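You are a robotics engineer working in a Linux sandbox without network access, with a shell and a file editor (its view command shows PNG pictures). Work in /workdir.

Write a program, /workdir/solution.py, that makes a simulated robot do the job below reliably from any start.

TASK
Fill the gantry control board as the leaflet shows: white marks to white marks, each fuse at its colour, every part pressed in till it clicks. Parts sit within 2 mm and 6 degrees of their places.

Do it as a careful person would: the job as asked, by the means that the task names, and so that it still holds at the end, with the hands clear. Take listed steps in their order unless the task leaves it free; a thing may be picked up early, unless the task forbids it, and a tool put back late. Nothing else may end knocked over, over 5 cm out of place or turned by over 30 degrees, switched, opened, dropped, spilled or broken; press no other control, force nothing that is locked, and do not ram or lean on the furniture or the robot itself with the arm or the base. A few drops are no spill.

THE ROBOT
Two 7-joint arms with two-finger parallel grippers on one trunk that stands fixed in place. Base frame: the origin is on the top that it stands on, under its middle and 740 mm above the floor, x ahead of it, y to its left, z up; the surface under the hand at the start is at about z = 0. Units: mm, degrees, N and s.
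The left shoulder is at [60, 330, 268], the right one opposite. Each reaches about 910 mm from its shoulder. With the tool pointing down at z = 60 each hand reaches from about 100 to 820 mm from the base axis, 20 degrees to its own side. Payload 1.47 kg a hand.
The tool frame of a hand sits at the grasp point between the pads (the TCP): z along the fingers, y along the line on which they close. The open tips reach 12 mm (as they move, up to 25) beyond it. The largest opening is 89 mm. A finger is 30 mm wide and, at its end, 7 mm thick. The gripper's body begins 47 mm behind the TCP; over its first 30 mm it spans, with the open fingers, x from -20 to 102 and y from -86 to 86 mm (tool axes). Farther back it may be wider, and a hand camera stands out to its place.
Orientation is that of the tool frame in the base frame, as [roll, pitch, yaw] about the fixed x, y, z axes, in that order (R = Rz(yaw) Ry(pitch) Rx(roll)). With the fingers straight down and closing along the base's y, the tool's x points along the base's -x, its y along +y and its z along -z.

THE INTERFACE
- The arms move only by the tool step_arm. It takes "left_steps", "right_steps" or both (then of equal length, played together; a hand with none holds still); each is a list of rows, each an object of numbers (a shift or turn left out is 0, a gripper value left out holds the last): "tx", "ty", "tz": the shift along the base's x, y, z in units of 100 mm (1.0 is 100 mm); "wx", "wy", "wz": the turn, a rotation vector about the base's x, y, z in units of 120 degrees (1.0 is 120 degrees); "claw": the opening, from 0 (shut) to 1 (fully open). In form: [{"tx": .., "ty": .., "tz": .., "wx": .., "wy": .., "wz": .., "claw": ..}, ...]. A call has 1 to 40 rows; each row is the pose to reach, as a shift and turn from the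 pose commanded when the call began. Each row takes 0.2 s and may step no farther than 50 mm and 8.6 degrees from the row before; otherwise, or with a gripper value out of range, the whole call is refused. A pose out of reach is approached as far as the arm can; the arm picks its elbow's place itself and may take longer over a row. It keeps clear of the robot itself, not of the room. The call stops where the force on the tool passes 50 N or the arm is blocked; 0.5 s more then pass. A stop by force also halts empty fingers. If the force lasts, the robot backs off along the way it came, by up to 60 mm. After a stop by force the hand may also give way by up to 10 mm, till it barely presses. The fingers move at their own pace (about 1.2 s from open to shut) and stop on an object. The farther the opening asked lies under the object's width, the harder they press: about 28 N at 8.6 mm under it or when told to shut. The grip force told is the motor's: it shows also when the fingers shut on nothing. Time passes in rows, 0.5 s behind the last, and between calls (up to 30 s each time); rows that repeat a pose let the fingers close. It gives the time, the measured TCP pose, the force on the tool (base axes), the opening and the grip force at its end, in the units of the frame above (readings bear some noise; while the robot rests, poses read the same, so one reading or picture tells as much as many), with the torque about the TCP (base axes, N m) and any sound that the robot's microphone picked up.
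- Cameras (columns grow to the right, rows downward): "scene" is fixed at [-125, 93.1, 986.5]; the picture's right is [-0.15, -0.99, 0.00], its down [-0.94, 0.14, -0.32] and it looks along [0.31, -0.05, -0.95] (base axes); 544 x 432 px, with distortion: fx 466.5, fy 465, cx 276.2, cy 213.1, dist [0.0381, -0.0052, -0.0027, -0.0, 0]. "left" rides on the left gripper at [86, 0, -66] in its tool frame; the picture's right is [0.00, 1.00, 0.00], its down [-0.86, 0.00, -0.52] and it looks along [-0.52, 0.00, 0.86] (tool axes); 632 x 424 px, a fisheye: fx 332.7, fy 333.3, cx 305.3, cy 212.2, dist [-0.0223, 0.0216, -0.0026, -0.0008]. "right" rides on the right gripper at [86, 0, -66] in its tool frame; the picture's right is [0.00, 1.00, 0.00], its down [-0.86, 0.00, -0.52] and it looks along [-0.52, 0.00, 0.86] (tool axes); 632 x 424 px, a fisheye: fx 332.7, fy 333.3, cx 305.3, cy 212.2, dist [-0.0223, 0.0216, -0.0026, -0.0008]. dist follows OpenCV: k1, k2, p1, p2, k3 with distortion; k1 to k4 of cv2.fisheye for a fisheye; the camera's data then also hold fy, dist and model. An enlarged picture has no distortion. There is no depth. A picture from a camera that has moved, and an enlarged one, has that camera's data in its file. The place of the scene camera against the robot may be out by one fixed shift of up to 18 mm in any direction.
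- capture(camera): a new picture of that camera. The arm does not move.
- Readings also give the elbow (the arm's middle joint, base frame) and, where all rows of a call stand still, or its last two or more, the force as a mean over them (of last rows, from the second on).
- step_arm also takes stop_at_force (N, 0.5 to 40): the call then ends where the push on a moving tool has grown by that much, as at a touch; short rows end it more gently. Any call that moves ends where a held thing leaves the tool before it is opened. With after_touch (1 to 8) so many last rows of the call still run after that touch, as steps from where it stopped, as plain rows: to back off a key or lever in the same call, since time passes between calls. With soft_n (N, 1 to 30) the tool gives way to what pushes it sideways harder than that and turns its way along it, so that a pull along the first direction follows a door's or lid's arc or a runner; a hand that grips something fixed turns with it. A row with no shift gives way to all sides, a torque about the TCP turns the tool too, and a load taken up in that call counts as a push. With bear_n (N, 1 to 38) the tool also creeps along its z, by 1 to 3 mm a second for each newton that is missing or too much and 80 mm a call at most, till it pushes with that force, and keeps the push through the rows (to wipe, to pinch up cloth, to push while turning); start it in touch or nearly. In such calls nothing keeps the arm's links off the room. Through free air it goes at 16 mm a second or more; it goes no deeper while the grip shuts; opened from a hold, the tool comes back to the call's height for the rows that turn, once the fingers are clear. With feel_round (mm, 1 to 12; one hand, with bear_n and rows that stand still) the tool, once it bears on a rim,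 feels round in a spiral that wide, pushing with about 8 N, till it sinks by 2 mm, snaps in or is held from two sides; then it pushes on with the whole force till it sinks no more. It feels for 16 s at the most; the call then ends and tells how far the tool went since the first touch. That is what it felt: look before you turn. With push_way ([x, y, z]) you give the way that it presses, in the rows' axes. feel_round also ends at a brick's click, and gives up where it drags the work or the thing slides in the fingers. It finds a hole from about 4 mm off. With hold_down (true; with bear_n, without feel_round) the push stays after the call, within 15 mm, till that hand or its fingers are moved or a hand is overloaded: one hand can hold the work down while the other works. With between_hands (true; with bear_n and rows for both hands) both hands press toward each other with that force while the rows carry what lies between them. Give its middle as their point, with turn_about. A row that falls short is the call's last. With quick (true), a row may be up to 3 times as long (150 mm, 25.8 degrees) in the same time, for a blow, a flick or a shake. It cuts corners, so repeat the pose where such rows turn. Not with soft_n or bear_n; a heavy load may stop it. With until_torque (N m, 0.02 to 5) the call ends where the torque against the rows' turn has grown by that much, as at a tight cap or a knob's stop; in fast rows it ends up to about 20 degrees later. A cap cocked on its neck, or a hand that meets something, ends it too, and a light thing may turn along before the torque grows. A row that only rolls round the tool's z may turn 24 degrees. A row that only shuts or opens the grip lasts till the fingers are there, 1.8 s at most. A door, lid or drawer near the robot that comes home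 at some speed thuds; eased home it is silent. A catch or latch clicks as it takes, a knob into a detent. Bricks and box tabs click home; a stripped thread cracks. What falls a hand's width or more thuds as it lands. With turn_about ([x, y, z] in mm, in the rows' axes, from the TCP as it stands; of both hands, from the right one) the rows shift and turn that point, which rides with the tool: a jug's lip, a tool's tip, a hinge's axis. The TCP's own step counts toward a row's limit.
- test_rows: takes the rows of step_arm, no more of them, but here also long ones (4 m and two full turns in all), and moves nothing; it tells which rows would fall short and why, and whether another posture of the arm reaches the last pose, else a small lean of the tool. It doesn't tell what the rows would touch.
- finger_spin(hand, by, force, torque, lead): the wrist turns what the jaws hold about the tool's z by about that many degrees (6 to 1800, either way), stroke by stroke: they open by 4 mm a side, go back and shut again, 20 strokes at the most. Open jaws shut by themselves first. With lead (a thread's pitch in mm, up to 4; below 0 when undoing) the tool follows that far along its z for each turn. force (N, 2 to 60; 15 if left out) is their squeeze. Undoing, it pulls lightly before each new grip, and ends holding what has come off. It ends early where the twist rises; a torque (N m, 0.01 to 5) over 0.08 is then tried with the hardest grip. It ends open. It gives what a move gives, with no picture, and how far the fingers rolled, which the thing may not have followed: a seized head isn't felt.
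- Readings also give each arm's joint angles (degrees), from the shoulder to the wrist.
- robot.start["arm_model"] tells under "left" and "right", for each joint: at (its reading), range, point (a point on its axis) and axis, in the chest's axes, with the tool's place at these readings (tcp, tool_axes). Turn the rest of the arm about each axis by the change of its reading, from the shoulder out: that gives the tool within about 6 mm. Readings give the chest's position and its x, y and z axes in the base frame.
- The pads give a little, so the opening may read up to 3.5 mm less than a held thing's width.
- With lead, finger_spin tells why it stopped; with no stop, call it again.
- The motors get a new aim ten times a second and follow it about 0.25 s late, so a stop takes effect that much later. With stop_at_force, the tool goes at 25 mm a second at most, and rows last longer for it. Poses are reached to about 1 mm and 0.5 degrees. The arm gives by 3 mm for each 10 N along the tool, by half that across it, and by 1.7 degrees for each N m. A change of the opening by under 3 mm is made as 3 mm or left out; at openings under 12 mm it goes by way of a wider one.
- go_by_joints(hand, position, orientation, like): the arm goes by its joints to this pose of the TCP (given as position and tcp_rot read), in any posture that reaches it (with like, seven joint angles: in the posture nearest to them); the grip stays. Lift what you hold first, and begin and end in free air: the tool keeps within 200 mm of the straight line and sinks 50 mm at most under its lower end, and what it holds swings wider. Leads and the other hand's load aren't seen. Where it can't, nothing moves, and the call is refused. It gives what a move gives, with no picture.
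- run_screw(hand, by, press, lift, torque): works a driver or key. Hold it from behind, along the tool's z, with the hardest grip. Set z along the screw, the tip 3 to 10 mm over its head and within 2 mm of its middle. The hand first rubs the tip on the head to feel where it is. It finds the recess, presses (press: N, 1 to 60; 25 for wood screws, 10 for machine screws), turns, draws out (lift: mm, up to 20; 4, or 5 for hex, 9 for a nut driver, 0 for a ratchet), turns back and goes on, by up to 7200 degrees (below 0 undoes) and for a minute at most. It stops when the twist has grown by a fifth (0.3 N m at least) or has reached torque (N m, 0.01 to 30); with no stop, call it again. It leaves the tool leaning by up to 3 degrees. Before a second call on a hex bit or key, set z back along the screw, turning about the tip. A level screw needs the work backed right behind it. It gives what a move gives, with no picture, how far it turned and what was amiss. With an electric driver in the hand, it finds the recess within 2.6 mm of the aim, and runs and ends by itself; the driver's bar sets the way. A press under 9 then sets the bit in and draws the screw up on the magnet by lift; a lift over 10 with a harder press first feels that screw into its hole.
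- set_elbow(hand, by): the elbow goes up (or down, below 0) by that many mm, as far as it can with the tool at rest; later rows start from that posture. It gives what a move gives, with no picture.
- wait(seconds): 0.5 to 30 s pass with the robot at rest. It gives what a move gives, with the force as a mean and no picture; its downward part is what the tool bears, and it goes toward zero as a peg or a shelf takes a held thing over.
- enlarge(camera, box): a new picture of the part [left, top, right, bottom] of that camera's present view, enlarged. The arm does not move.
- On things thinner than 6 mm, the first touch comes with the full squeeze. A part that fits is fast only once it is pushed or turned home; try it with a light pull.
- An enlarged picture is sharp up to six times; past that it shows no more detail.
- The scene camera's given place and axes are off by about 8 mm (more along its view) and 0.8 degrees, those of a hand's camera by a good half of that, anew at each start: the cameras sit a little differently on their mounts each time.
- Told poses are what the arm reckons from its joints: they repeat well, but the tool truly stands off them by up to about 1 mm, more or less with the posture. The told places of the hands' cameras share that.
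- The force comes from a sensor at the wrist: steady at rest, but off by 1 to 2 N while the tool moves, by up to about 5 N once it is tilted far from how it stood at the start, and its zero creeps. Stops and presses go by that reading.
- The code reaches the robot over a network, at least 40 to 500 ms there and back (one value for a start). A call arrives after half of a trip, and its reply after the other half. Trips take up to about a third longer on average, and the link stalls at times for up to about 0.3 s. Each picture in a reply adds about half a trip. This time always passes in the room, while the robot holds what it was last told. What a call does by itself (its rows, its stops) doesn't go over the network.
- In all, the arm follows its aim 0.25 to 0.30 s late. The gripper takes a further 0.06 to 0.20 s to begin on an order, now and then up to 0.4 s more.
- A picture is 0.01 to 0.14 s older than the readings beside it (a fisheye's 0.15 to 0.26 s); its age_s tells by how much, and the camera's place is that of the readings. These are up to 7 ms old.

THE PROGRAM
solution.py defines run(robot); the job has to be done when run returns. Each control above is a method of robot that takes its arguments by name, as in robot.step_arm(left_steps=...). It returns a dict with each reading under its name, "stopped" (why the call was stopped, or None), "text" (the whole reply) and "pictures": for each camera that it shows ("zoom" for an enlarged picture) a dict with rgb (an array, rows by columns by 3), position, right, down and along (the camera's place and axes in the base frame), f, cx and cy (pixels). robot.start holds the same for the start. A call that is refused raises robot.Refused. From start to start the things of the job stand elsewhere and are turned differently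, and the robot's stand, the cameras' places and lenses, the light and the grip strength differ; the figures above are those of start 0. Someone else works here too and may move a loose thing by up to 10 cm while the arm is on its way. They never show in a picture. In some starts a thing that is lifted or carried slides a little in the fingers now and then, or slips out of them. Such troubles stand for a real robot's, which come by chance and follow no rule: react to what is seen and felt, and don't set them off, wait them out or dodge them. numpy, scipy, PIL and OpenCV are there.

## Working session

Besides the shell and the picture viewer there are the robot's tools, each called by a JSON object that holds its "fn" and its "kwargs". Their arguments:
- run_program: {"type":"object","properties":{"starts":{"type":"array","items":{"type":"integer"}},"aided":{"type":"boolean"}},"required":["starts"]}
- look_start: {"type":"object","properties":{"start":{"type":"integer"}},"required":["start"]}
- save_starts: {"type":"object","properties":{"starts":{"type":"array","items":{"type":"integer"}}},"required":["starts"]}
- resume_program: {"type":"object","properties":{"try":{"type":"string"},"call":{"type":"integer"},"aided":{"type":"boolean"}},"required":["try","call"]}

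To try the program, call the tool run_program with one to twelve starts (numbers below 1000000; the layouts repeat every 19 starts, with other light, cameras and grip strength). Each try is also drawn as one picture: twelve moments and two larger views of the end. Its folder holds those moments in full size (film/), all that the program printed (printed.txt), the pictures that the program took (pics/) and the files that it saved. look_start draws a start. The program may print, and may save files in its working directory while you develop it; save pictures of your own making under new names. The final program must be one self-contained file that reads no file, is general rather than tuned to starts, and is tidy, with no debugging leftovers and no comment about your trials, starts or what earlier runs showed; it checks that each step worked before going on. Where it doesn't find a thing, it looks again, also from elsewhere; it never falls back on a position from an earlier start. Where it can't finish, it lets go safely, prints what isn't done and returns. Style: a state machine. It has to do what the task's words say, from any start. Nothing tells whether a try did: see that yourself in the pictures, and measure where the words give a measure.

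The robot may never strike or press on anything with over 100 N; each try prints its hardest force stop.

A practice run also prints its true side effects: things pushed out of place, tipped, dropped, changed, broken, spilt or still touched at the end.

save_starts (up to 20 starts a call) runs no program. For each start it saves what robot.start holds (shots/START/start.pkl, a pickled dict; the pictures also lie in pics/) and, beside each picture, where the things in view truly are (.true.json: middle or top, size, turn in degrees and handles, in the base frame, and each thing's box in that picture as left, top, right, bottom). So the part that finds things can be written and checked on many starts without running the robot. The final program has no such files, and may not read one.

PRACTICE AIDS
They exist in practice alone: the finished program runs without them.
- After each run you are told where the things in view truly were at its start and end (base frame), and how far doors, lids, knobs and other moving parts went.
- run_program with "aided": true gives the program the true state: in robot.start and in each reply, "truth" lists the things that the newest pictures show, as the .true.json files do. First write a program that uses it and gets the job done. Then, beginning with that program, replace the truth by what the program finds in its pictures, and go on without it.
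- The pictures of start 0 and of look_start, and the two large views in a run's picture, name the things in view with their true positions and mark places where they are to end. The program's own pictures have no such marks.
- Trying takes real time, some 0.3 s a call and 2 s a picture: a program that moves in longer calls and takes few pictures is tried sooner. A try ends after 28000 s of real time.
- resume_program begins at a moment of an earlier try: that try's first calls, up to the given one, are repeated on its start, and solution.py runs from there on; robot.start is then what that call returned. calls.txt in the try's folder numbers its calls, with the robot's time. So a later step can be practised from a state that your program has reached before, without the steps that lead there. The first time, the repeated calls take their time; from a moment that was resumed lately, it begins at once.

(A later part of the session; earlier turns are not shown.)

```bash
cd /workdir; cat src/g_bench.py src/i_scout.py
```

```text
# ------------------------------------------------ the table and the way over it

@dataclass(eq=False)
class Part:
    kind: Kind
    pose: np.ndarray
    worth: float = 1.0

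    @property
    def middle(self):
        return apply(self.pose, self.kind.shape.middle)

    @property
    def boxes(self):
        return posed(self.pose, self.kind.shape.boxes)


@dataclass
class Bench:
    """What is known to be on the table."""
    board: np.ndarray = None
    leaflet: np.ndarray = None
    holder: np.ndarray = None
    loose: list = field(default_factory=list)
    doubtful: list = field(default_factory=list)
    seated: dict = field(default_factory=dict)

    def tall_things(self):
        unseen = block((380, 900), about(2000), (0, 270))
        return np.vstack([MAST, unseen if self.leaflet is None else posed(self.leaflet, LEAFLET_BOXES)])

    def floor(self, point):
        """The height of what a thing at this point would lie on."""
        for pose, half, height in ((self.board, (80, 120), BOARD_TOP), (self.holder, HOLDER.high[:2], HOLDER.high[2])):
            if pose is not None and (np.abs(apply(inverse(pose), point)[:2]) < half).all():
                return height
        return 0.0

    def grounded(self, part):
        """The part with its lowest point on the floor, if it seems to be near it."""
        hull = apply(part.pose, part.kind.shape.hull)
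        lowest = hull[hull[:, 2].argmin()]
        above = min((lowest[2] - floor for floor in (0.0, self.floor(lowest), self.floor(part.middle))), key=abs)
        return replace(part, pose=moved(part.pose, -above * Z)) if abs(above) < 3.5 else part

    def obstacles(self, but=None):
        boxes = [TABLE, self.tall_things()]
        boxes += [part.boxes for part in (*self.loose, *self.seated.values()) if part is not but]
        boxes += [posed(pose, own) for pose, own in ((self.board, BOARD_BOXES), (self.holder, HOLDER.boxes))
                  if pose is not None]
        return np.vstack(boxes)


def least_gap(boxes, obstacles, far=60.0):
    """The smallest gap between two sets of boxes, or far if it is larger."""
    near = (point_gaps(boxes[:, :3], obstacles) - np.linalg.norm(boxes[:, 3:6], axis=1)[:, None]) < far
    if not near.any():
        return far
    return min(far, box_gaps(boxes[near.any(1)], obstacles[near.any(0)]).min())


def ball_gap(first, first_radii, second, second_radii):
    return (np.linalg.norm(first[:, None] - second, axis=2) - first_radii[:, None] - second_radii).min()


def hand_boxes(opening):
    return np.vstack([finger_boxes(opening, opening), palm_boxes(opening)])


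class Mover:
    """Plans and makes the arms' moves through free air."""

    PARKED = np.array([-20.0, -30, 0, 130, 0, 80, 0])
    READY = np.array([30.0, -25, 0, 120, 0, 85, 0])
    AIR = 12.0

    def __init__(self, rig, bench):
        self.rig, self.bench = rig, bench
        self.held = {hand: None for hand in HANDS}

    def body(self, hand):
        """The boxes of a hand and of what it holds, in the tool's frame."""
        boxes = hand_boxes(self.rig.opening(hand))
        return boxes if self.held[hand] is None else np.vstack([boxes, self.held[hand].boxes])

    def arm_room(self, hand, joints):
        """How far the links of an arm stay from the table and the tall things on it."""
        arm = self.rig.arms[hand]
        things = np.vstack([self.bench.tall_things(), block((-300, 900), about(2000), (-100, 35))])
        moving = arm.ball_links >= 3
        return (point_gaps(arm.balls(joints)[moving], things).min(1) - arm.radii[moving]).min()

    def own_room(self, hand, joints, body):
        """How far a hand and its forearm stay from that arm's foot and upper arm."""
        arm = self.rig.arms[hand]
        balls, inner, outer = arm.balls(joints), arm.ball_links <= 2, arm.ball_links >= 5
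        return min(ball_gap(balls[inner], arm.radii[inner], balls[outer], arm.radii[outer]),
                   (point_gaps(balls[inner], posed(arm.pose(joints), body)).min(1) - arm.radii[inner]).min())

    def room_between(self, hand, joints, body, other_joints, other_body):
        """How far the links of each arm stay from the other arm and its hand."""
        arm, other = self.rig.arms[hand], self.rig.arms[OTHER[hand]]
        balls, other_balls = arm.balls(joints), other.balls(other_joints)
        return min(ball_gap(balls, arm.radii, other_balls, other.radii),
                   (point_gaps(balls, posed(other.pose(other_joints), other_body)).min(1) - arm.radii).min(),
                   (point_gaps(other_balls, posed(arm.pose(joints), body)).min(1) - other.radii).min())

    def strain(self, hand, joints, body):
        """A cost for a posture that is near a joint's limit or near the arm itself."""
        limits = self.rig.arms[hand].limits
        spare = np.minimum(joints - limits[:, 0], limits[:, 1] - joints)
        cramped = np.maximum(0, 1 - spare / (30, 15, 30, 12, 30, 20, 35))
        return 3 * (cramped ** 2).sum() + (max(0, 20 - self.own_room(hand, joints, body)) / 10) ** 2

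    def posture(self, hand, pose, body):
        """Joint angles for a pose that keep the arm off the room, and their cost; or None."""
        joints = self.rig.arms[hand].solve(pose)
        if joints is None or self.arm_room(hand, joints) < self.AIR / 2:
            return None
        return joints, self.strain(hand, joints, body)

    def way_is_free(self, hand, start, end):
        arm, other = self.rig.arms[hand], OTHER[hand]
        body, other_body = self.body(hand), self.body(other)
        obstacles = np.vstack([self.bench.obstacles(), posed(self.rig.tool(other), other_body)])

        def room(joints):
            return min(least_gap(posed(arm.pose(joints), body), obstacles), self.arm_room(hand, joints),
                       self.room_between(hand, joints, body, self.rig.joints(other), other_body))

        needed = min(self.AIR, room(start) - 1, room(end) - 1)
        count = int(np.abs((end - start) * (1, 1, 1, 1, 0.6, 0.6, 0.3)).max() / 2.5) + 2
        return all(room(joints) > needed for joints in np.linspace(start, end, count)[1:-1])

    def routes(self, hand, pose, joints):
        """Ways to a pose, the shortest first; each a list of (straight, pose, joints)."""
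        arm, here, now = self.rig.arms[hand], self.rig.aim[hand], self.rig.joints(hand)
        heights = ((0, 0), (0, 50), (50, 0), (50, 50), (0, 120), (120, 0), (120, 120), (200, 200))
        for by_way, (up, down) in itertools.product((False, True), heights):
            top, over = moved(here, up * Z), moved(pose, down * Z)
            top_joints, over_joints = arm.solve(top, now) if up else now, arm.solve(over, joints)
            if top_joints is None or over_joints is None:
                continue
            route = [(True, top, top_joints)] if up else []
            if by_way:
                ready = np.r_[self.READY[:6], (top_joints[6] + over_joints[6]) / 2]
                route.append((False, arm.pose(ready), ready))
            route.append((False, over, over_joints))
            yield route + ([(False, pose, joints)] if down else [])

    def travel(self, hand, pose, joints):
        """Take a hand to a pose in free air."""
        reason = 'no way is free'
        for _ in range(3):
            start = self.rig.joints(hand)
            for route in self.routes(hand, pose, joints):
                stops = [start] + [leg[2] for leg in route]
                if not all(self.way_is_free(hand, a, b) for a, b in zip(stops, stops[1:])):
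                    continue
                try:
                    for straight, stop, stop_joints in route:
                        if straight:
                            self.rig.glide(hand, stop)
                        else:
                            self.rig.swing(hand, stop, stop_joints)
                    return
                except Trouble as trouble:
                    reason = trouble
                    if np.abs(self.rig.joints(hand) - start).max() > 1:
                        break
            else:
                break
        raise Trouble(f'the {hand} hand cannot get there ({reason})')

    def park(self, hand):
        now = self.rig.joints(hand)
        joints = np.r_[self.PARKED[:6], np.clip(now[6], -60, 60)]
        if np.abs(now - joints).max() > 8:
            self.travel(hand, self.rig.arms[hand].pose(joints), joints)

    def sight_is_free(self, hand, joints, eye, target):
        line = np.linspace(target, eye, 16)[1:-2]
        arms = [(self.rig.arms[hand], joints), (self.rig.arms[OTHER[hand]], self.rig.joints(OTHER[hand]))]
        things = MAST if self.bench.leaflet is None else self.bench.tall_things()
        return (point_gaps(line, things).min() > 5
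                and all(ball_gap(line, np.zeros(len(line)), arm.balls(at), arm.radii) > 10 for arm, at in arms))

    def face(self, hand, target, distance, slants=(0, 15, 30), bearings=range(0, 360, 60), rolls=range(0, 360, 45)):
        """Turn a hand's camera on a point from a distance. It looks down at one of the
        slants, from one of the bearings; a roll is the heading of the picture's rows."""
        self.park(OTHER[hand])
        body, now, obstacles = self.body(hand), self.rig.joints(hand), self.bench.obstacles()
        options = []
        for slant in slants:
            if len(options) > 2 and min(option[0] for option in options) < slant / 10:
                break
            for bearing, roll in itertools.product(bearings if slant else (0,), rolls):
                eye = target + distance * unit(Z + np.tan(np.radians(slant)) * level(bearing))
                pose = axes(level(roll), target - eye, eye) @ turn(X, 6) @ inverse(CAMERA_IN_TOOL)
                posture = least_gap(posed(pose, body), obstacles) > self.AIR and self.posture(hand, pose, body)
                if posture and self.own_room(hand, posture[0], body) > 25:
                    joints, strain = posture
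                    hidden = not self.sight_is_free(hand, joints, eye, target)
                    options.append((strain + np.abs(joints - now).max() / 200 + slant / 10 + 5 * hidden, pose, joints))
        for _, pose, joints in sorted(options, key=lambda option: option[0])[:3]:
            try:
                return self.travel(hand, pose, joints)
            except Trouble:
                continue
        raise Trouble(f'the {hand} camera cannot be turned on {target.round()}')


# ------------------------------------------------------------ looking round

class Scout:
    """Takes the cameras round the table and keeps the bench up to date."""

    TILES = [(hand, np.array([x, y, 0.0])) for hand, ys in (('left', (425, 210)), ('right', (-5, -220)))
             for y, way in zip(ys, (1, -1)) for x in (130, 340, 530)[::way]]

    def __init__(self, mover):
        self.mover, self.rig, self.bench = mover, mover.rig, mover.bench
        self.mistaken, self.tours = [], 0

    def look(self, hand, point, radius, but=None):
        """A view that knows what stands in its way."""
        view = self.rig.look(hand, point, radius)
        if self.bench.leaflet is not None:
            view.blockers.append((CARD, self.bench.leaflet @ CARD_IN_LEAFLET))
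        view.blockers += [(part.kind.shape, part.pose) for socket, part in self.bench.seated.items() if socket is not but]
        return view

    def tour(self):
        """Views of the whole table: from straight above at first, from a new side each later time."""
        slants, bearings = ((0, 15, 30), range(0, 360, 60)) if not self.tours else (
            (22, 10), [110 * self.tours + a for a in (-40, 0, 40)])
        self.tours += 1
        views = []
        for hand, spot in self.TILES:
            try:
                self.mover.face(hand, spot, 430, slants, bearings, range(0, 360, 90))
            except Trouble:
                continue
            views.append((hand, self.look(hand, spot, 165)))
        return views

    def calibrate_cameras(self):
        """Find how each camera sits on its hand, by looking at the board from all sides."""
        middle, views = apply(self.bench.board, BOARD.middle), []
        for hand in HANDS[::-1]:
            self.mover.park(OTHER[hand])
            body, stations = self.mover.body(hand), []
            for bearing in range(0, 360, 72):
                pose = axes(level(bearing), -Z, np.r_[min(middle[0], 235), middle[1], 175] + 20 * level(bearing))
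                posture = self.mover.posture(hand, pose, body)
                if posture and posture[1] < 3 and least_gap(posed(pose, body), self.bench.obstacles()) > Mover.AIR:
                    stations.append((pose, posture[0]))
            way = np.sign(self.rig.joints(hand)[6]) or 1
            for pose, joints in sorted(stations, key=lambda station: -way * station[1][6]):
                self.mover.travel(hand, pose, joints)
                views.append((hand, self.look(hand, middle, 135)))
        self.bench.board, self.rig.correction = calibrate(views, self.bench.board)

    def survey(self):
        """Find the board, the leaflet, the holder and the loose parts."""
        tour, errors = self.tour(), dict(self.rig.correction)
        views = [view for _, view in tour]
        if self.bench.leaflet is None:
            self.bench.board = find_flat(views, COARSE_BOARD)
            if self.bench.board is None:
                raise Trouble('the board is not in sight')
            self.bench.board[2, 3] = 0.0
            self.calibrate_cameras()
            for hand, view in tour:
                view.camera = view.camera @ inverse(errors[hand]) @ self.rig.correction[hand]
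        leaflet = find_leaflet(views)
        if leaflet is None and self.bench.leaflet is None:
            raise Trouble('the leaflet is not in sight')
        if leaflet is not None:
            self.bench.leaflet = leaflet
            for view in views:
                view.blockers.append((CARD, leaflet @ CARD_IN_LEAFLET))
        self.bench.holder = find_flat(views, HOLDER)
        self.bench.loose, self.bench.doubtful = [], []
        self.take_stock(views)

    def take_stock(self, views):
        """Add the parts that these views show to what is known. Weak sightings on
        the board, and those beyond the number still missing, are kept as doubtful."""
        missing = [socket.kind for socket in SOCKETS if socket not in self.bench.seated]
        seen = [part for view in views for part in find_parts(view, [kind for kind in KINDS if kind in missing], self.bench)
                if not any(part.kind is wrong.kind and norm(part.middle - wrong.middle) < 10 for wrong in self.mistaken)]
        known = [part for part in self.bench.loose + self.bench.doubtful if not self.should_show(views, part)]
        self.bench.loose, self.bench.doubtful = [], []
        for part in distinct(seen + known):
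            on_board = self.bench.floor(part.middle) == BOARD_TOP
            if part.kind in missing and (part.worth > SURE_WORTH or not on_board):
                missing.remove(part.kind)
                self.bench.loose.append(part)
            else:
                self.bench.doubtful.append(part)

    @staticmethod
    def should_show(views, part):
        return any(view.shows(apply(part.pose, part.kind.shape.hull), 25).all() for view in views)

    @staticmethod
    def nearer_hand(point):
        return 'left' if point[1] > 20 else 'right'

    def search_near(self, point):
        """Look over the table round a point."""
        hand = self.nearer_hand(point)
        self.mover.face(hand, point, 380)
        self.take_stock([self.look(hand, point, 150)])

    def inspect(self, part):
        """Measure a part from two sides. Gives None where it is not there."""
        hand, middle = self.nearer_hand(part.middle), part.middle
        self.mover.face(hand, middle, 215, (20, 10, 35))
        views = [self.look(hand, middle, 42)]
        first = heading(views[0].eye - middle)
        try:
            self.mover.face(hand, middle, 215, (30, 42), [first + a for a in (180, 135, -135, 90, -90)])
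            views.append(self.look(hand, middle, 42))
        except Trouble:
            pass
        return measure(views, part.kind, middle, self.bench)

    def confirmed(self, part):
        """A sighting made sure of and entered as a loose part. Where nothing
        is there, the table round it is searched instead and None is given."""
        plain = part.worth > 0.45 and part.kind.rests[0] is Z and lean(part.pose[:3, 2]) < 10
        seen = part if plain else self.inspect(part)
        (self.bench.loose if part in self.bench.loose else self.bench.doubtful).remove(part)
        if seen:
            self.bench.loose.append(self.bench.grounded(seen))
            return self.bench.loose[-1]
        self.mistaken.append(part)
        if part.worth > SURE_WORTH or not part.worth:
            self.search_near(part.middle)
        return None
```

```bash
cd /workdir; cat src/h_finding.py
```

```text
# ---------------------------------------------------------- finding things

LEAST_WORTH, SURE_WORTH = 0.22, 0.36
TONE_AXES = np.array([[0.3, 0.3, 0.3], [0.707, -0.707, 0], [0.408, 0.408, -0.816]], np.float32)


def tones(rgb):
    """Brightness and two colour figures, to which exposure and colour cast only add constants."""
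    return np.log(np.asarray(rgb, np.float32) + 10) @ TONE_AXES.T


def tone_of(colour):
    return tones(PALETTE[colour]) - tones(PALETTE['table'])


def shrunk(view, point, half, pixel):
    """The tones of a square round a point, in pixels of this many mm and half of them each way."""
    step = view.scale(point) * pixel
    grid = view.project(point) + step * np.stack(np.meshgrid(*2 * [np.arange(-half, half + 1)]), -1)
    soft = cv2.GaussianBlur(view.rgb, (0, 0), 0.45 * step) if step > 1.5 else view.rgb
    return tones(view.sample(soft, grid))


def table_tone(image):
    """The commonest dull tone of a picture."""
    flat = image.reshape(-1, 3)
    return np.median(flat[np.argsort(np.linalg.norm(flat[:, 1:], axis=1))[:max(len(flat) // 2, 1)]], axis=0)


def likeness(view, shape, poses, slack, detail=16):
    """Compare a view with drawings of a shape at poses that share its middle, each shifted by up to slack
    mm. Gives each pose's best correlation and the pixel where its middle then shows."""
    middle, pixel = apply(poses[0], shape.middle), shape.span / detail
    half, reach, step = int(detail) + 3, int(np.ceil(slack / pixel)), view.scale(middle) * pixel
    size, centre = 2 * half + 1, view.project(middle)
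    image = shrunk(view, middle, half + reach, pixel)
    rim = np.vstack([image[0], image[-1], image[:, 0], image[:, -1]])
    table = table_tone(rim)
    ground = np.exp(np.linalg.solve(TONE_AXES, np.median(rim, axis=0) - table + tones(PALETTE['table']))) - 10
    blank = np.tile(np.r_[np.maximum(ground, 0), 0].astype(np.float32), (4 * size, 4 * size, 1))
    drawings, masks = [], []
    for pose in poses:
        shade = 0.7 + 0.3 * np.maximum(shape.face_normals @ pose[2, :3], -0.5)
        values = np.c_[shape.face_colours * shade[:, None], np.ones(len(shade))].tolist()
        pixels = 4 * ((view.project(apply(pose, shape.face_corners)) - centre) / step + half) + 1.5
        canvas = shape.paint(blank.copy(), pixels, apply(inverse(pose), view.eye), values)
        canvas = cv2.GaussianBlur(cv2.resize(canvas, (size, size), interpolation=cv2.INTER_AREA), (3, 3), 0.55)
        drawings.append(tones(canvas[..., :3]).reshape(-1, 3))
        masks.append(np.minimum(cv2.blur(canvas[..., 3], (7, 7)) * 3, 1).ravel())
    drawings, masks = np.array(drawings), np.array(masks)
    masks /= masks.sum(1, keepdims=True)
    drawings -= (drawings * masks[..., None]).sum(1, keepdims=True)
    weighted = drawings * masks[..., None]
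    windows = np.lib.stride_tricks.sliding_window_view(image - table, (size, size), (0, 1)).reshape(-1, 3, size * size)
    agreement = windows.reshape(len(windows), -1) @ weighted.transpose(0, 2, 1).reshape(len(poses), -1).T
    seen = np.maximum((windows ** 2).sum(1) @ masks.T - ((windows @ masks.T) ** 2).sum(1), 0) + 0.002
    drawn = (drawings * weighted).sum((1, 2))
    scores = agreement / np.sqrt(np.sqrt(seen * drawn) * (seen + drawn) / 2)
    rows, columns = np.divmod(scores.argmax(0), 2 * reach + 1)
    return scores.max(0), centre + step * (np.c_[columns, rows] - reach)


def about_middle(shape, rotation, middle):
    """The pose with this rotation that puts a shape's middle at a point."""
    return placed(rotation, middle) @ frame(None, -shape.middle)


def tipped(up):
    """A rotation that turns this direction of a shape upward."""
    return inverse(axes(X if abs(up[0]) < 0.9 else -Z, up))


def best_matches(view, shape, rotations, middle, slack, count, detail=16):
    """The poses at this height that look most like what a view shows near a point."""
    scores, pixels = likeness(view, shape, [about_middle(shape, r, middle) for r in rotations], slack, detail)
    chosen = []
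    for i in np.argsort(-scores):
        if len(chosen) < count and all(gap(rotations[i], rotations[j])[1] > 25 for j in chosen):
            chosen.append(i)
    return [(scores[i], about_middle(shape, rotations[i], view.at_height(pixels[i], middle[2]))) for i in chosen]


def strength_of(image, colour):
    """How much each pixel's tones look like a colour."""
    chroma, wanted = (image - table_tone(image))[..., 1:], tone_of(colour)[1:]
    if colour == 'black':
        return -1.3 * image[..., 0] - 2 * np.maximum(np.linalg.norm(chroma, axis=2) - 0.15, 0)
    way = unit(wanted)
    return np.clip((chroma @ way - 1.2 * np.abs(chroma @ (-way[1], way[0]))) / (0.6 * norm(wanted)), 0, 1)


def blobs(view, colours, size, least=0.12):
    """The pixels where a view shows a spot of these colours, about this many mm wide."""
    width = size * view.scale(view.at_height(view.size / 2, 0))
    zoom = min(10.0 / width, 1.0)
    image, width = tones(cv2.resize(view.rgb, None, fx=zoom, fy=zoom, interpolation=cv2.INTER_AREA)), width * zoom
    strength = np.max([strength_of(image, colour) for colour in colours], axis=0).astype(np.float32)
    spot = cv2.GaussianBlur(strength, (0, 0), 0.3 * width) - cv2.GaussianBlur(strength, (0, 0), 0.9 * width)
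    rows, columns = np.nonzero((spot == cv2.dilate(spot, np.ones((int(width) | 1,) * 2))) & (spot > least))
    order = np.argsort(-spot[rows, columns])
    return (np.c_[columns, rows][order] + 0.5) * view.size[0] / image.shape[1] - 0.5


def on_level(pose, sink=0.3):
    """The stiffness for a thing that may only slide and turn on what it stands on."""
    return spring((6, 6, sink), (0.3, 0.3, 8), pose)


def find_flat(views, shape):
    """The pose of a large thing that lies flat on the table, or None."""
    matches, fits = [], []
    for view in views:
        middle = view.at_height(view.size / 2, shape.middle[2])
        turns = [turn(Z, a) for a in range(0, 360, 10)]
        matches += [(*match, view) for match in best_matches(view, shape, turns, middle, 130, 2, shape.span // 9)]
    for _, pose, view in sorted(matches, key=lambda match: -match[0])[:5]:
        turns = [turn(Z, heading(pose[:3, 0]) + a) for a in range(-10, 11, 2)]
        score, pose = best_matches(view, shape, turns, apply(pose, shape.middle), 20, 1, 40)[0]
        fit = fit_edges([view], shape, pose, on_level(pose, 4), (5, 3, 1.5, 1))
        fits.append((fit.support * score * view.shows(apply(pose, shape.points)).mean(), fit.pose))
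    worth, pose = max(fits, key=lambda fit: fit[0])
    return pose if worth > 0.1 else None


def find_leaflet(views):
    """The pose of the leaflet, from the long step in brightness along its lower edge; or None."""
    cell, xs, ys = 3.0, np.arange(300, 760, 3.0), np.arange(-520, 720, 3.0)
    grid = np.stack(np.meshgrid(xs, ys, [0.0], indexing='ij'), -1).reshape(-1, 3)
    total, count = np.zeros((len(xs), len(ys)), np.float32), np.zeros((len(xs), len(ys)), np.float32)
    for view in views:
        image = tones(view.sample(view.smooth, view.project(grid).reshape(len(xs), len(ys), 2)))
        colourful = np.maximum(np.linalg.norm((image - table_tone(image))[..., 1:], axis=2) - 0.25, 0)
        paper = 1.3 * image[..., 0] + 2 * image[..., 2] - 3 * colourful
        seen = cv2.erode(view.shows(grid).reshape(total.shape).astype(np.uint8), np.ones((9, 3)), borderValue=0)
        ahead = np.minimum(np.roll(paper, -1, 0), np.roll(paper, -3, 0))
        total += seen * np.clip(ahead - np.maximum(np.roll(paper, 1, 0), np.roll(paper, 3, 0)), 0, 0.3) / 0.3
        count += seen
    step, yaws, scores = total / np.maximum(count, 1), np.arange(-30, 31), []
    for yaw in yaws:
        kernel = np.zeros((101, 161), np.float32)
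        for along in np.arange(-CARD_SIZE[1] / 2 - 24, CARD_SIZE[1] / 2 + 25, cell):
            row, column = np.round(along / cell * level(yaw + 90)[:2]).astype(int) + (50, 80)
            kernel[row, column] += cell / (CARD_SIZE[1] if abs(along) <= CARD_SIZE[1] / 2 else -60)
        scores.append(cv2.filter2D(step, -1, kernel, borderType=cv2.BORDER_CONSTANT))
    scores, fits = np.array(scores), []
    for _ in range(3):
        yaw, row, column = np.unravel_index(scores.argmax(), scores.shape)
        pose = shift(xs[row], ys[column]) @ turn(Z, yaws[yaw]) @ CARD_IN_LEAFLET
        fit = fit_edges(views, CARD, pose, on_level(pose), (8, 4))
        sides = [edges.match(fit.pose, 3.0)[1][edges.points[:, 0] > 10]
                 for edges in (Edges(view, CARD, fit.pose, 4) for view in views) if len(edges.index)]
        fits.append((scores.max() * np.concatenate([[0], *sides]).mean(), fit.pose @ inverse(CARD_IN_LEAFLET)))
        scores[:, max(row - 12, 0):row + 13] = 0
    worth, pose = max(fits, key=lambda fit: fit[0])
    return pose if worth > 0.15 else None


def judged(views, kind, fit):
    """A fitted part, with how well its colours and edges agree with the views (0 to 1)."""
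    alike = np.mean([likeness(view, kind.shape, [fit.pose], 0.1, 22)[0][0] for view in views])
    support = fit.support if len(views) == 1 else np.mean(
        [fit_edges([view], kind.shape, fit.pose, spring(0.5, 0.01), (0.8,)).support for view in views])
    return Part(kind, fit.pose, max(alike, 0) * support)


def part_at_rest(view, kind, pixel, bench, slack=9.0):
    """The part, lying or standing in a usual way, that best explains a view near a pixel."""
    shape, floor, matches = kind.shape, bench.floor(view.at_height(pixel, 12)), []
    rests = [(up, floor - ((shape.hull - shape.middle) @ up).min()) for up in kind.rests]
    if floor == HOLDER.high[2]:
        rests.append((Z, floor + shape.middle[2]))
    for up, height in rests:
        rotations = [turn(Z, a) @ tipped(up) for a in range(0, 360, 12)]
        matches += best_matches(view, shape, rotations, view.at_height(pixel, height), slack, 2)
    best = sorted(matches, key=lambda match: -match[0])[:3]
    fits = []
    for score, pose in best:
        if score > max(0.42, best[0][0] - 0.08):
            rotations = [turn(Z, a) @ placed(pose, (0, 0, 0)) for a in range(-9, 10, 3)]
            pose = best_matches(view, shape, rotations, apply(pose, shape.middle), 1.5, 1, 28)[0][1]
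            fits.append(fit_edges([view], shape, pose, resting(Part(kind, pose)), (1.4, 0.8, 0.5)))
    return max((judged([view], kind, fit) for fit in fits), key=lambda part: part.worth, default=None)


def meeting_point(views, pixels):
    """The point that lies nearest to the rays through a pixel of each view."""
    across = [np.eye(3) - np.outer(ray, ray) for ray in (unit(view.rays(pixel)) for view, pixel in zip(views, pixels))]
    return np.linalg.solve(sum(across), sum(matrix @ view.eye for matrix, view in zip(across, views)))


def part_anyhow(views, kind, middle):
    """The part, turned in any way, that best explains two views near a point."""
    shape, fits, tried = kind.shape, [], []
    ups = [level(137.5 * i) * np.sqrt(1 - z * z) + z * Z for i, z in enumerate(np.linspace(-0.98, 0.98, 70))]
    rotations = [turn(Z, a) @ tipped(up) for up in ups if len(kind.turns) == 1 or up[1] > -0.1 for a in range(0, 360, 20)]
    found = [likeness(view, shape, [about_middle(shape, r, middle) for r in rotations], 8, 13) for view in views]
    for i in np.argsort(-sum(scores for scores, _ in found)):
        if len(tried) < 6 and all(gap(rotations[i], other)[1] > 25 for other in tried):
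            tried.append(rotations[i])
            pose = about_middle(shape, rotations[i], meeting_point(views, [pixels[i] for _, pixels in found]))
            fits.append(fit_edges(views, shape, pose, spring(4, 15), (2.5, 1.8, 1.2, 0.8, 0.5)))
    return max((judged(views, kind, fit) for fit in fits), key=lambda part: part.worth)


def measure(views, kind, middle, bench):
    """The part near a point, from close views of it; or None."""
    guesses = [part for part in (part_at_rest(view, kind, view.project(middle), bench) for view in views) if part]
    settled = [judged(views, kind, fit_edges(views, kind.shape, part.pose, resting(part))) for part in guesses]
    best = max(settled, key=lambda part: part.worth, default=Part(kind, about_middle(kind.shape, np.eye(4), middle), 0.0))
    if len(views) > 1:
        askew = [judged(views, kind, fit_edges(views, kind.shape, best.pose, spring(4, 15)))]
        if best.worth < 0.6:
            askew.append(part_anyhow(views, kind, middle))
        best = max([best] + [part for part in askew if part.worth > best.worth + 0.06], key=lambda part: part.worth)
    return best if best.worth > SURE_WORTH else None


def followed(view, part, stiffness, rotations, slack):
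    """A part fitted anew near its expected pose, from which it may have turned by one of these rotations."""
    shape, fits = part.kind.shape, []
    matches = best_matches(view, shape, [rotation @ placed(part.pose, (0, 0, 0)) for rotation in rotations], part.middle, slack, 2, 26)
    for pose in [part.pose] + [pose for _, pose in matches]:
        fits.append(fit_edges([view], shape, pose, stiffness, (1.6, 0.9, 0.5)))
    return max((judged([view], part.kind, fit) for fit in fits), key=lambda found: found.worth)


def loose_in_roll(part, stiffness):
    """The stiffness with a round part left free to turn about its axis."""
    if part.kind.round:
        stiffness[5, :] = stiffness[:, 5] = 0
        stiffness[5, 5] = 1 / 20 ** 2
    return stiffness


def resting(part):
    """The stiffness for a part at rest."""
    return loose_in_roll(part, on_level(part.pose, 0.5))


def find_parts(view, kinds, bench):
    """The parts of these kinds that a view seems to show."""
    parts = []
    for kind in kinds:
        spots = [spot for spot in view.at_height(blobs(view, kind.colours, 1.1 * kind.shape.span), 10)
                 if view.shows(spot + 0.7 * kind.shape.span * np.array([X, Y, -X, -Y])).all()
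                 and all(norm((spot - part.middle)[:2]) > 12 for part in bench.seated.values())]
        parts += [part_at_rest(view, kind, view.project(spot), bench, 0.45 * kind.shape.span) for spot in spots[:18]]
    return [part for part in parts if part and part.worth > LEAST_WORTH]


def distinct(parts):
    """Of sightings that overlap, only the best."""
    kept = []
    for part in sorted(parts, key=lambda part: -part.worth):
        if all(norm((part.middle - other.middle)[:2]) > 0.42 * (part.kind.shape.span + other.kind.shape.span) for other in kept):
            kept.append(part)
    return kept


def sight_board(view, board, rough):
    """A fit of the board in one view; a rough guess of its pose may be some centimetres off."""
    if not rough:
        return fit_edges([view], BOARD, board, spring(2, 0.5), (1.5, 0.8, 0.5))
    turns, middle = [turn(Z, heading(board[:3, 0]) + a) for a in (-2, 0, 2)], apply(board, BOARD.middle)
    guesses = [best_matches(view, COARSE_BOARD, turns, middle + dz * Z, 22, 1, 44)[0] for dz in (-9, 0, 9)]
    return fit_edges([view], BOARD, max(guesses, key=lambda guess: guess[0])[1], spring(6, 0.7), (4, 2.5, 1.5, 0.8, 0.5))


def calibrate(views, board):
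    """The board's pose and each camera's error on its mount, from views of the board (with their
    hands) whose cameras stand as told. Each arm may also misjudge its own place a little."""
    def unpack(values):
        return shift(*values[:2]) @ turn(Z, values[2]), dict(zip(HANDS, values[3:].reshape(2, 9)))

    def misfits(values):
        pose, errors = unpack(values)
        apart = [untwist(inverse(moved(told, errors[hand][6:]) @ twist(errors[hand]) @ seen) @ pose)
                 for hand, told, seen in sights]
        return np.r_[(np.array(apart) / np.repeat((0.25, 0.12), 3)).ravel(),
                     values[3:] / np.tile((5, 5, 9, 0.5, 0.5, 0.5, 0.7, 0.7, 0.1), 2)]

    cameras, values = [view.camera for _, view in views], np.r_[board[:2, 3], heading(board[:3, 0]), np.zeros(18)]
    for rough in (True, False, False):
        (board, errors), sights = unpack(values), []
        for (hand, view), told in zip(views, cameras):
            view.camera = moved(told, errors[hand][6:]) @ twist(errors[hand])
            fit = sight_board(view, board, rough)
            if fit.support > 0.35:
                sights.append((hand, told, inverse(view.camera) @ fit.pose))
        if any(sum(sight[0] == hand for sight in sights) < 2 for hand in HANDS):
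            raise Trouble('the cameras do not see the board well')
        values = least_squares(misfits, values, loss='soft_l1').x
    board, errors = unpack(values)
    return board, {hand: twist(errors[hand]) for hand in HANDS}
```

```bash
cd /workdir; cat src/j_grasp.py
```

```text
# ------------------------------------------------------------------ grasps

STANDOFF = 26.0
LEAST_CONTACT = 11.0
MOST_SEATING_LEAN = 27.0
# The room round a part as a grasp is tried: how much wider than the part the fingers
# open, how far they stay from other things, and what that costs.
ROOMS = ((13.0, 3.0, 0.0), (9.0, 2.0, 0.7), (6.0, 0.8, 2.0))


@dataclass(eq=False)
class Grasp:
    """A hold with the tool's pose and the held face's points, both in the part's frame."""
    hold: Hold
    tool: np.ndarray
    face: np.ndarray
    cost: float
    opening: float = 0.0

    def contact(self):
        """The area on which a pad bears."""
        x, _, z = apply(inverse(self.tool), self.face).T
        beyond = np.maximum(np.c_[np.abs(x) - PAD_HALF_WIDTH, z - tip_reach(self.hold.width)] + 3, 0)
        return self.hold.area * (np.linalg.norm(beyond, axis=1) < 3).mean()

    def squared(self, kind):
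        """The grasp with the pads flat on the held faces and those midway between them."""
        closing = self.tool[:3, 1]
        across = unit(closing * ((1, 1, 0) if kind.round else np.eye(3)[self.hold.axis]))
        position = self.tool[:3, 3] + across * (across @ (self.hold.middle - self.tool[:3, 3]))
        along = unit(np.cross(self.tool[:3, 0], across))
        face = apply(turn(Z, heading(across) - 90), self.hold.points) if kind.round else self.face
        return replace(self, tool=axes(np.cross(across, along), along, position), face=face)

    def boxes(self, opening=None):
        """The room that the hand takes as it opens and shuts, in the tool's frame."""
        opening = opening or self.opening
        return np.vstack([finger_boxes(self.hold.width, opening), palm_boxes(opening)])


def approaches(kind, way, tilts, slides):
    """Grasps with the fingers pointing about this way (in the part's frame) and their
    tips just level with the held faces; the plainest first."""
    grasps = []
    for hold in kind.holds:
        rolls = (0,) if not kind.round else range(0, 180, 15) if abs(way[2]) > 0.9 else (heading(way),)
        for roll, side, tilt in itertools.product(rolls, (1, -1), tilts):
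            across, face = side * turn(Z, roll)[:3, hold.axis], apply(turn(Z, roll), hold.points)
            along = apply(turn(across, tilt), unit(way - (way @ across) * across))
            if along @ way > 0.55:
                tool = axes(np.cross(across, along), along, hold.middle)
                top = apply(inverse(tool), face)[:, 2].min() / 0.92
                cost = (np.degrees(np.arccos(min(along @ way, 1))) / 22) ** 2 + 1.5 * hold.spare
                grasps += [Grasp(hold, tool @ shift(slide, 0, top - tip_reach(hold.width)), face, cost + abs(slide) / 15)
                           for slide in slides]
    return sorted(grasps, key=lambda grasp: grasp.cost)


def sunk(kind, grasp, opening, obstacles, clearance):
    """An approach taken as deep as the obstacles (in the part's frame) let it go, or None."""
    hand, fingers = grasp.boxes(opening), finger_boxes(grasp.hold.width + 1, opening)

    def free(depth):
        tool = grasp.tool @ shift(z=depth)
        return (least_gap(posed(tool, hand), obstacles, 5) > clearance
                and (kind.round or box_gaps(posed(tool, fingers), kind.shape.boxes).min() > 0.4))

    extent = np.ptp(apply(inverse(grasp.tool), grasp.face)[:, 2]) / 0.92
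    depth = wanted = deepest = min(kind.grip_depth, extent + 2)
    if not free(wanted):
        depth = 2.0
        if not free(depth):
            return None
        for _ in range(5):
            middle = (depth + deepest) / 2
            depth, deepest = (middle, deepest) if free(middle) else (depth, middle)
    grasp = Grasp(grasp.hold, grasp.tool @ shift(z=depth), grasp.face, grasp.cost, opening)
    if grasp.contact() < LEAST_CONTACT:
        return None
    grasp.cost += 30 / grasp.contact() + 4 * (1 - depth / wanted) ** 2
    return grasp


def widened(boxes, margin):
    """The boxes, grown sideways but not upward."""
    boxes = boxes.copy()
    boxes[:, 3:6] += margin * np.sqrt(np.maximum(1 - boxes[:, 12:15] ** 2, 0))
    return boxes


@dataclass(eq=False)
class Move:
    """A hand's pose with the joint angles for it, and the cost of the way that it belongs to."""
    cost: float
    hand: str
    pose: np.ndarray
    joints: np.ndarray
    grasp: Grasp = None


def cheapest(moves):
    return min((move for move in moves if move), key=lambda move: move.cost, default=None)


class Planner:
    """Chooses how a part gets from where it lies into its socket."""

    PASSING, SETTING_DOWN = 2.5, 9.0

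    def __init__(self, mover):
        self.mover, self.rig, self.bench = mover, mover.rig, mover.bench
        self.barred, self.postures = [], {}

    def bar(self, hand, pose):
        """Remember a pose that turned out not to work."""
        self.barred.append((hand, pose))

    def move(self, hand, pose, grasp=None):
        """The move to a pose while the other arm is parked, or None."""
        if any(hand == other and (np.array(gap(pose, barred)) < (5, 9)).all() for other, barred in self.barred):
            return None
        key = (hand, *(pose[:3, 3] // 20), *(10 * pose[:3, :3]).round().ravel())
        if key not in self.postures:
            self.postures[key] = self.rig.arms[hand].solve(pose)
        joints = None if self.postures[key] is None else self.rig.arms[hand].solve(pose, self.postures[key])
        if joints is None or self.mover.arm_room(hand, joints) < Mover.AIR / 2:
            return None
        body = hand_boxes(grasp.opening if grasp else 0)
        room = self.mover.room_between(hand, joints, body, Mover.PARKED, hand_boxes(FULL_OPENING))
        if room < -6 or self.mover.own_room(hand, joints, body) < -10:
            return None
        stretch = max(0, norm((pose[:3, 3] - self.rig.arms[hand].foot)[:2]) - 420) / 400
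        return Move(self.mover.strain(hand, joints, body) + (max(0, 15 - room) / 10) ** 2 + stretch, hand, pose, joints, grasp)

    def seating(self, hand, grasp, socket, obstacles):
        """The move that seats a part which is held like this, or None."""
        tilt, moves = lean(-grasp.tool[:3, 2]), []
        if tilt > MOST_SEATING_LEAN or grasp.hold.spare:
            return None
        for half_turn in socket.kind.turns:
            pose = self.bench.board @ socket.seat @ turn(Z, half_turn) @ grasp.tool
            if least_gap(posed(pose, grasp.boxes(grasp.hold.width + 7)), obstacles, 5) > 0.3:
                moves.append(self.move(hand, pose, grasp))
        move = cheapest(moves)
        if move:
            stripe_hidden = socket.kind.round * (np.degrees(np.arccos(np.clip(-grasp.tool[1, 0], -1, 1))) / 35) ** 2
            move.cost += (tilt / 15) ** 2 + stripe_hidden
        return move

    def takings(self, giver, given, socket, obstacles):
        """The grasps with which the other hand could take a part over and seat it; the best first."""
        kind, grasps = socket.kind, []
        giving = np.vstack([posed(given.tool @ shift(z=-back), given.boxes(given.hold.width + 9)) for back in (0, STANDOFF)])
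        for grasp in approaches(kind, -Z, (0, -12, 12), (0, -6, 6)):
            if grasps and grasp.cost > min(found.cost for found in grasps) + 0.5:
                break
            grasp = not grasp.hold.spare and sunk(kind, grasp, grasp.hold.width + 11, giving, 2.5)
            if grasp and least_gap(posed(grasp.tool @ shift(z=-STANDOFF), grasp.boxes()), giving, 9) > 6:
                seating = self.seating(OTHER[giver], grasp, socket, obstacles)
                if seating:
                    grasp.cost += seating.cost
                    grasps.append(grasp)
        return sorted(grasps, key=lambda grasp: grasp.cost)

    def onward_cost(self, hand, grasp, socket, obstacles):
        """What it takes to get a part that is held like this into its socket."""
        seating = self.seating(hand, grasp, socket, obstacles)
        if seating:
            return min(seating.cost, self.SETTING_DOWN)
        takings = lean(-grasp.tool[:3, 2]) > 40 and self.takings(hand, grasp, socket, obstacles)
        return min(self.PASSING + takings[0].cost, self.SETTING_DOWN) if takings else self.SETTING_DOWN

    def picking(self, part, socket):
        """The best move to take a loose part, or None."""
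        obstacles, best = self.bench.obstacles(part), None
        near = obstacles[point_gaps(part.middle[None], obstacles)[0] < 200]
        around = [posed(inverse(part.pose), widened(near, margin)) for _, margin, _ in ROOMS]
        least_onward = self.PASSING + 0.5 if lean(part.pose[:3, 2]) > 75 else 0.0
        for approach in approaches(part.kind, -part.pose[2, :3], (0, -12, 12, -24, 24, -36, 36, -48, 48),
                                   (0, -6, 6, -12, 12, -17.5, 17.5)):
            if best and approach.cost + least_onward > best.cost - 0.5:
                break
            grasps = []
            for (wider, _, cost), boxes in zip(ROOMS, around):
                if not grasps or grasps[-1].cost > approach.cost + cost + 1.5:
                    grasp = sunk(part.kind, approach, approach.hold.width + wider, boxes, 0.4)
                    if grasp:
                        grasp.cost += cost
                        grasps.append(grasp)
            grasp = cheapest(grasps)
            for hand in HANDS if grasp else ():
                move = self.move(hand, part.pose @ grasp.tool, grasp)
                if move and not (best and move.cost + grasp.cost + least_onward > best.cost):
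                    move.cost += grasp.cost + self.onward_cost(hand, grasp, socket, obstacles)
                    best = cheapest([best, move])
        return best

    def meeting(self, giver, given, taken):
        """The giver's and the taker's moves for passing a part from one grasp to the other, or None."""
        taker, obstacles, options = OTHER[giver], self.bench.obstacles(), []
        inward, to_giver = {hand: -SIDE[hand] * Y for hand in HANDS}, inverse(taken.tool) @ given.tool
        for tilt, swivel, roll in itertools.product(range(0, 91, 15), (0, -25, 25), range(0, 360, 15)):
            taking = turn(Z, swivel) @ turn(np.cross(inward[taker], Z), tilt) @ axes(level(roll), -Z)
            ways = {taker: taking[:3, 2], giver: (taking @ to_giver)[:3, 2]}
            if ways[giver][2] < 0.2 and (tilt or not swivel):
                options.append((sum(norm(ways[hand] - unit(inward[hand] - Z + 0.2 * X)) ** 2 for hand in HANDS), taking))
        best = None
        for count, (cost, taking) in enumerate(sorted(options, key=lambda option: option[0])):
            if best and (2 * cost > best[0] or count > 40):
                break
            for place in ((290, 0, 105), (290, 0, 150), (260, 0, 210)):
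                poses = {taker: placed(taking, place), giver: placed(taking, place) @ to_giver}
                bodies = {taker: taken.boxes(), giver: given.boxes(given.hold.width + 9)}
                if all(least_gap(posed(poses[hand], bodies[hand]), obstacles) > Mover.AIR + 3 for hand in HANDS):
                    moves = [self.move(giver, poses[giver], given), self.move(taker, poses[taker], taken)]
                    if all(moves) and self.mover.room_between(
                            giver, moves[0].joints, bodies[giver], moves[1].joints, bodies[taker]) > Mover.AIR:
                        total = 2 * cost + sum(move.cost for move in moves) + place[2] / 100
                        best = min(best or (np.inf,), (total, *moves), key=lambda option: option[0])
                        break
        return best and best[1:]

    def setting_down(self, hand, kind, grasp):
        """The move that lays a held part on a free spot of the table, or None."""
        obstacles, rests, moves = self.bench.obstacles(), [], []
        ups = [unit(-grasp.tool[:3, 2] * (1, 1, 0) + 1e-6 * X)] if kind.round else [X, -X, Y, -Y, Z, -Z]
        for up in ups + [-grasp.tool[:3, 2]]:
            tilt, bottom = lean(-(tipped(up) @ grasp.tool)[:3, 2]), (kind.shape.hull @ up).min()
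            hand_low = box_gaps(posed(shift(z=300) @ tipped(up) @ grasp.tool, grasp.boxes()), TABLE).min() - 300
            steady = kind.round or any(abs(up @ rest) > 0.99 for rest in kind.rests)
            rests.append(((tilt / 25) ** 2 + max(0, bottom - hand_low) + 3 * (not steady), shift(z=-min(bottom, hand_low)) @ tipped(up)))
        rest = min(rests, key=lambda option: option[0])[1]
        spots = np.array([(x, y, 40.0) for x in range(170, 460, 20) for y in range(-240, 420, 20)])
        room = point_gaps(spots * (1, 1, 0), obstacles[1:]).min(1)
        cost = (np.maximum(0, 70 - room) / 15) ** 2 + np.linalg.norm(spots[:, :2] - (310, 60 * SIDE[hand] + 30), axis=1) / 120
        for i in np.argsort(cost)[:30:3]:
            for yaw in range(-180, 180, 30):
                pose = shift(*spots[i, :2]) @ turn(Z, yaw) @ rest @ grasp.tool
                move = least_gap(posed(pose, grasp.boxes()), obstacles[1:]) > 8 and self.move(hand, pose, grasp)
                if move:
                    move.cost += cost[i] + abs(yaw) / 120
                    moves.append(move)
            if len(moves) > 12:
                break
        return cheapest(moves)

    def pressing(self, socket):
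        """The move that sets the shut fingertips on a seated part, or None."""
        top = apply(self.bench.board @ socket.seat, (*socket.kind.holds[0].middle[:2], socket.kind.shape.high[2]))
        poses = [axes(level(yaw), -Z, top + tip_reach(0) * Z) for yaw in range(0, 360, 90)]
        return cheapest(self.move(hand, pose) for hand in HANDS for pose in poses
                        if least_gap(posed(pose, hand_boxes(0)), self.bench.obstacles()) > 2)
```

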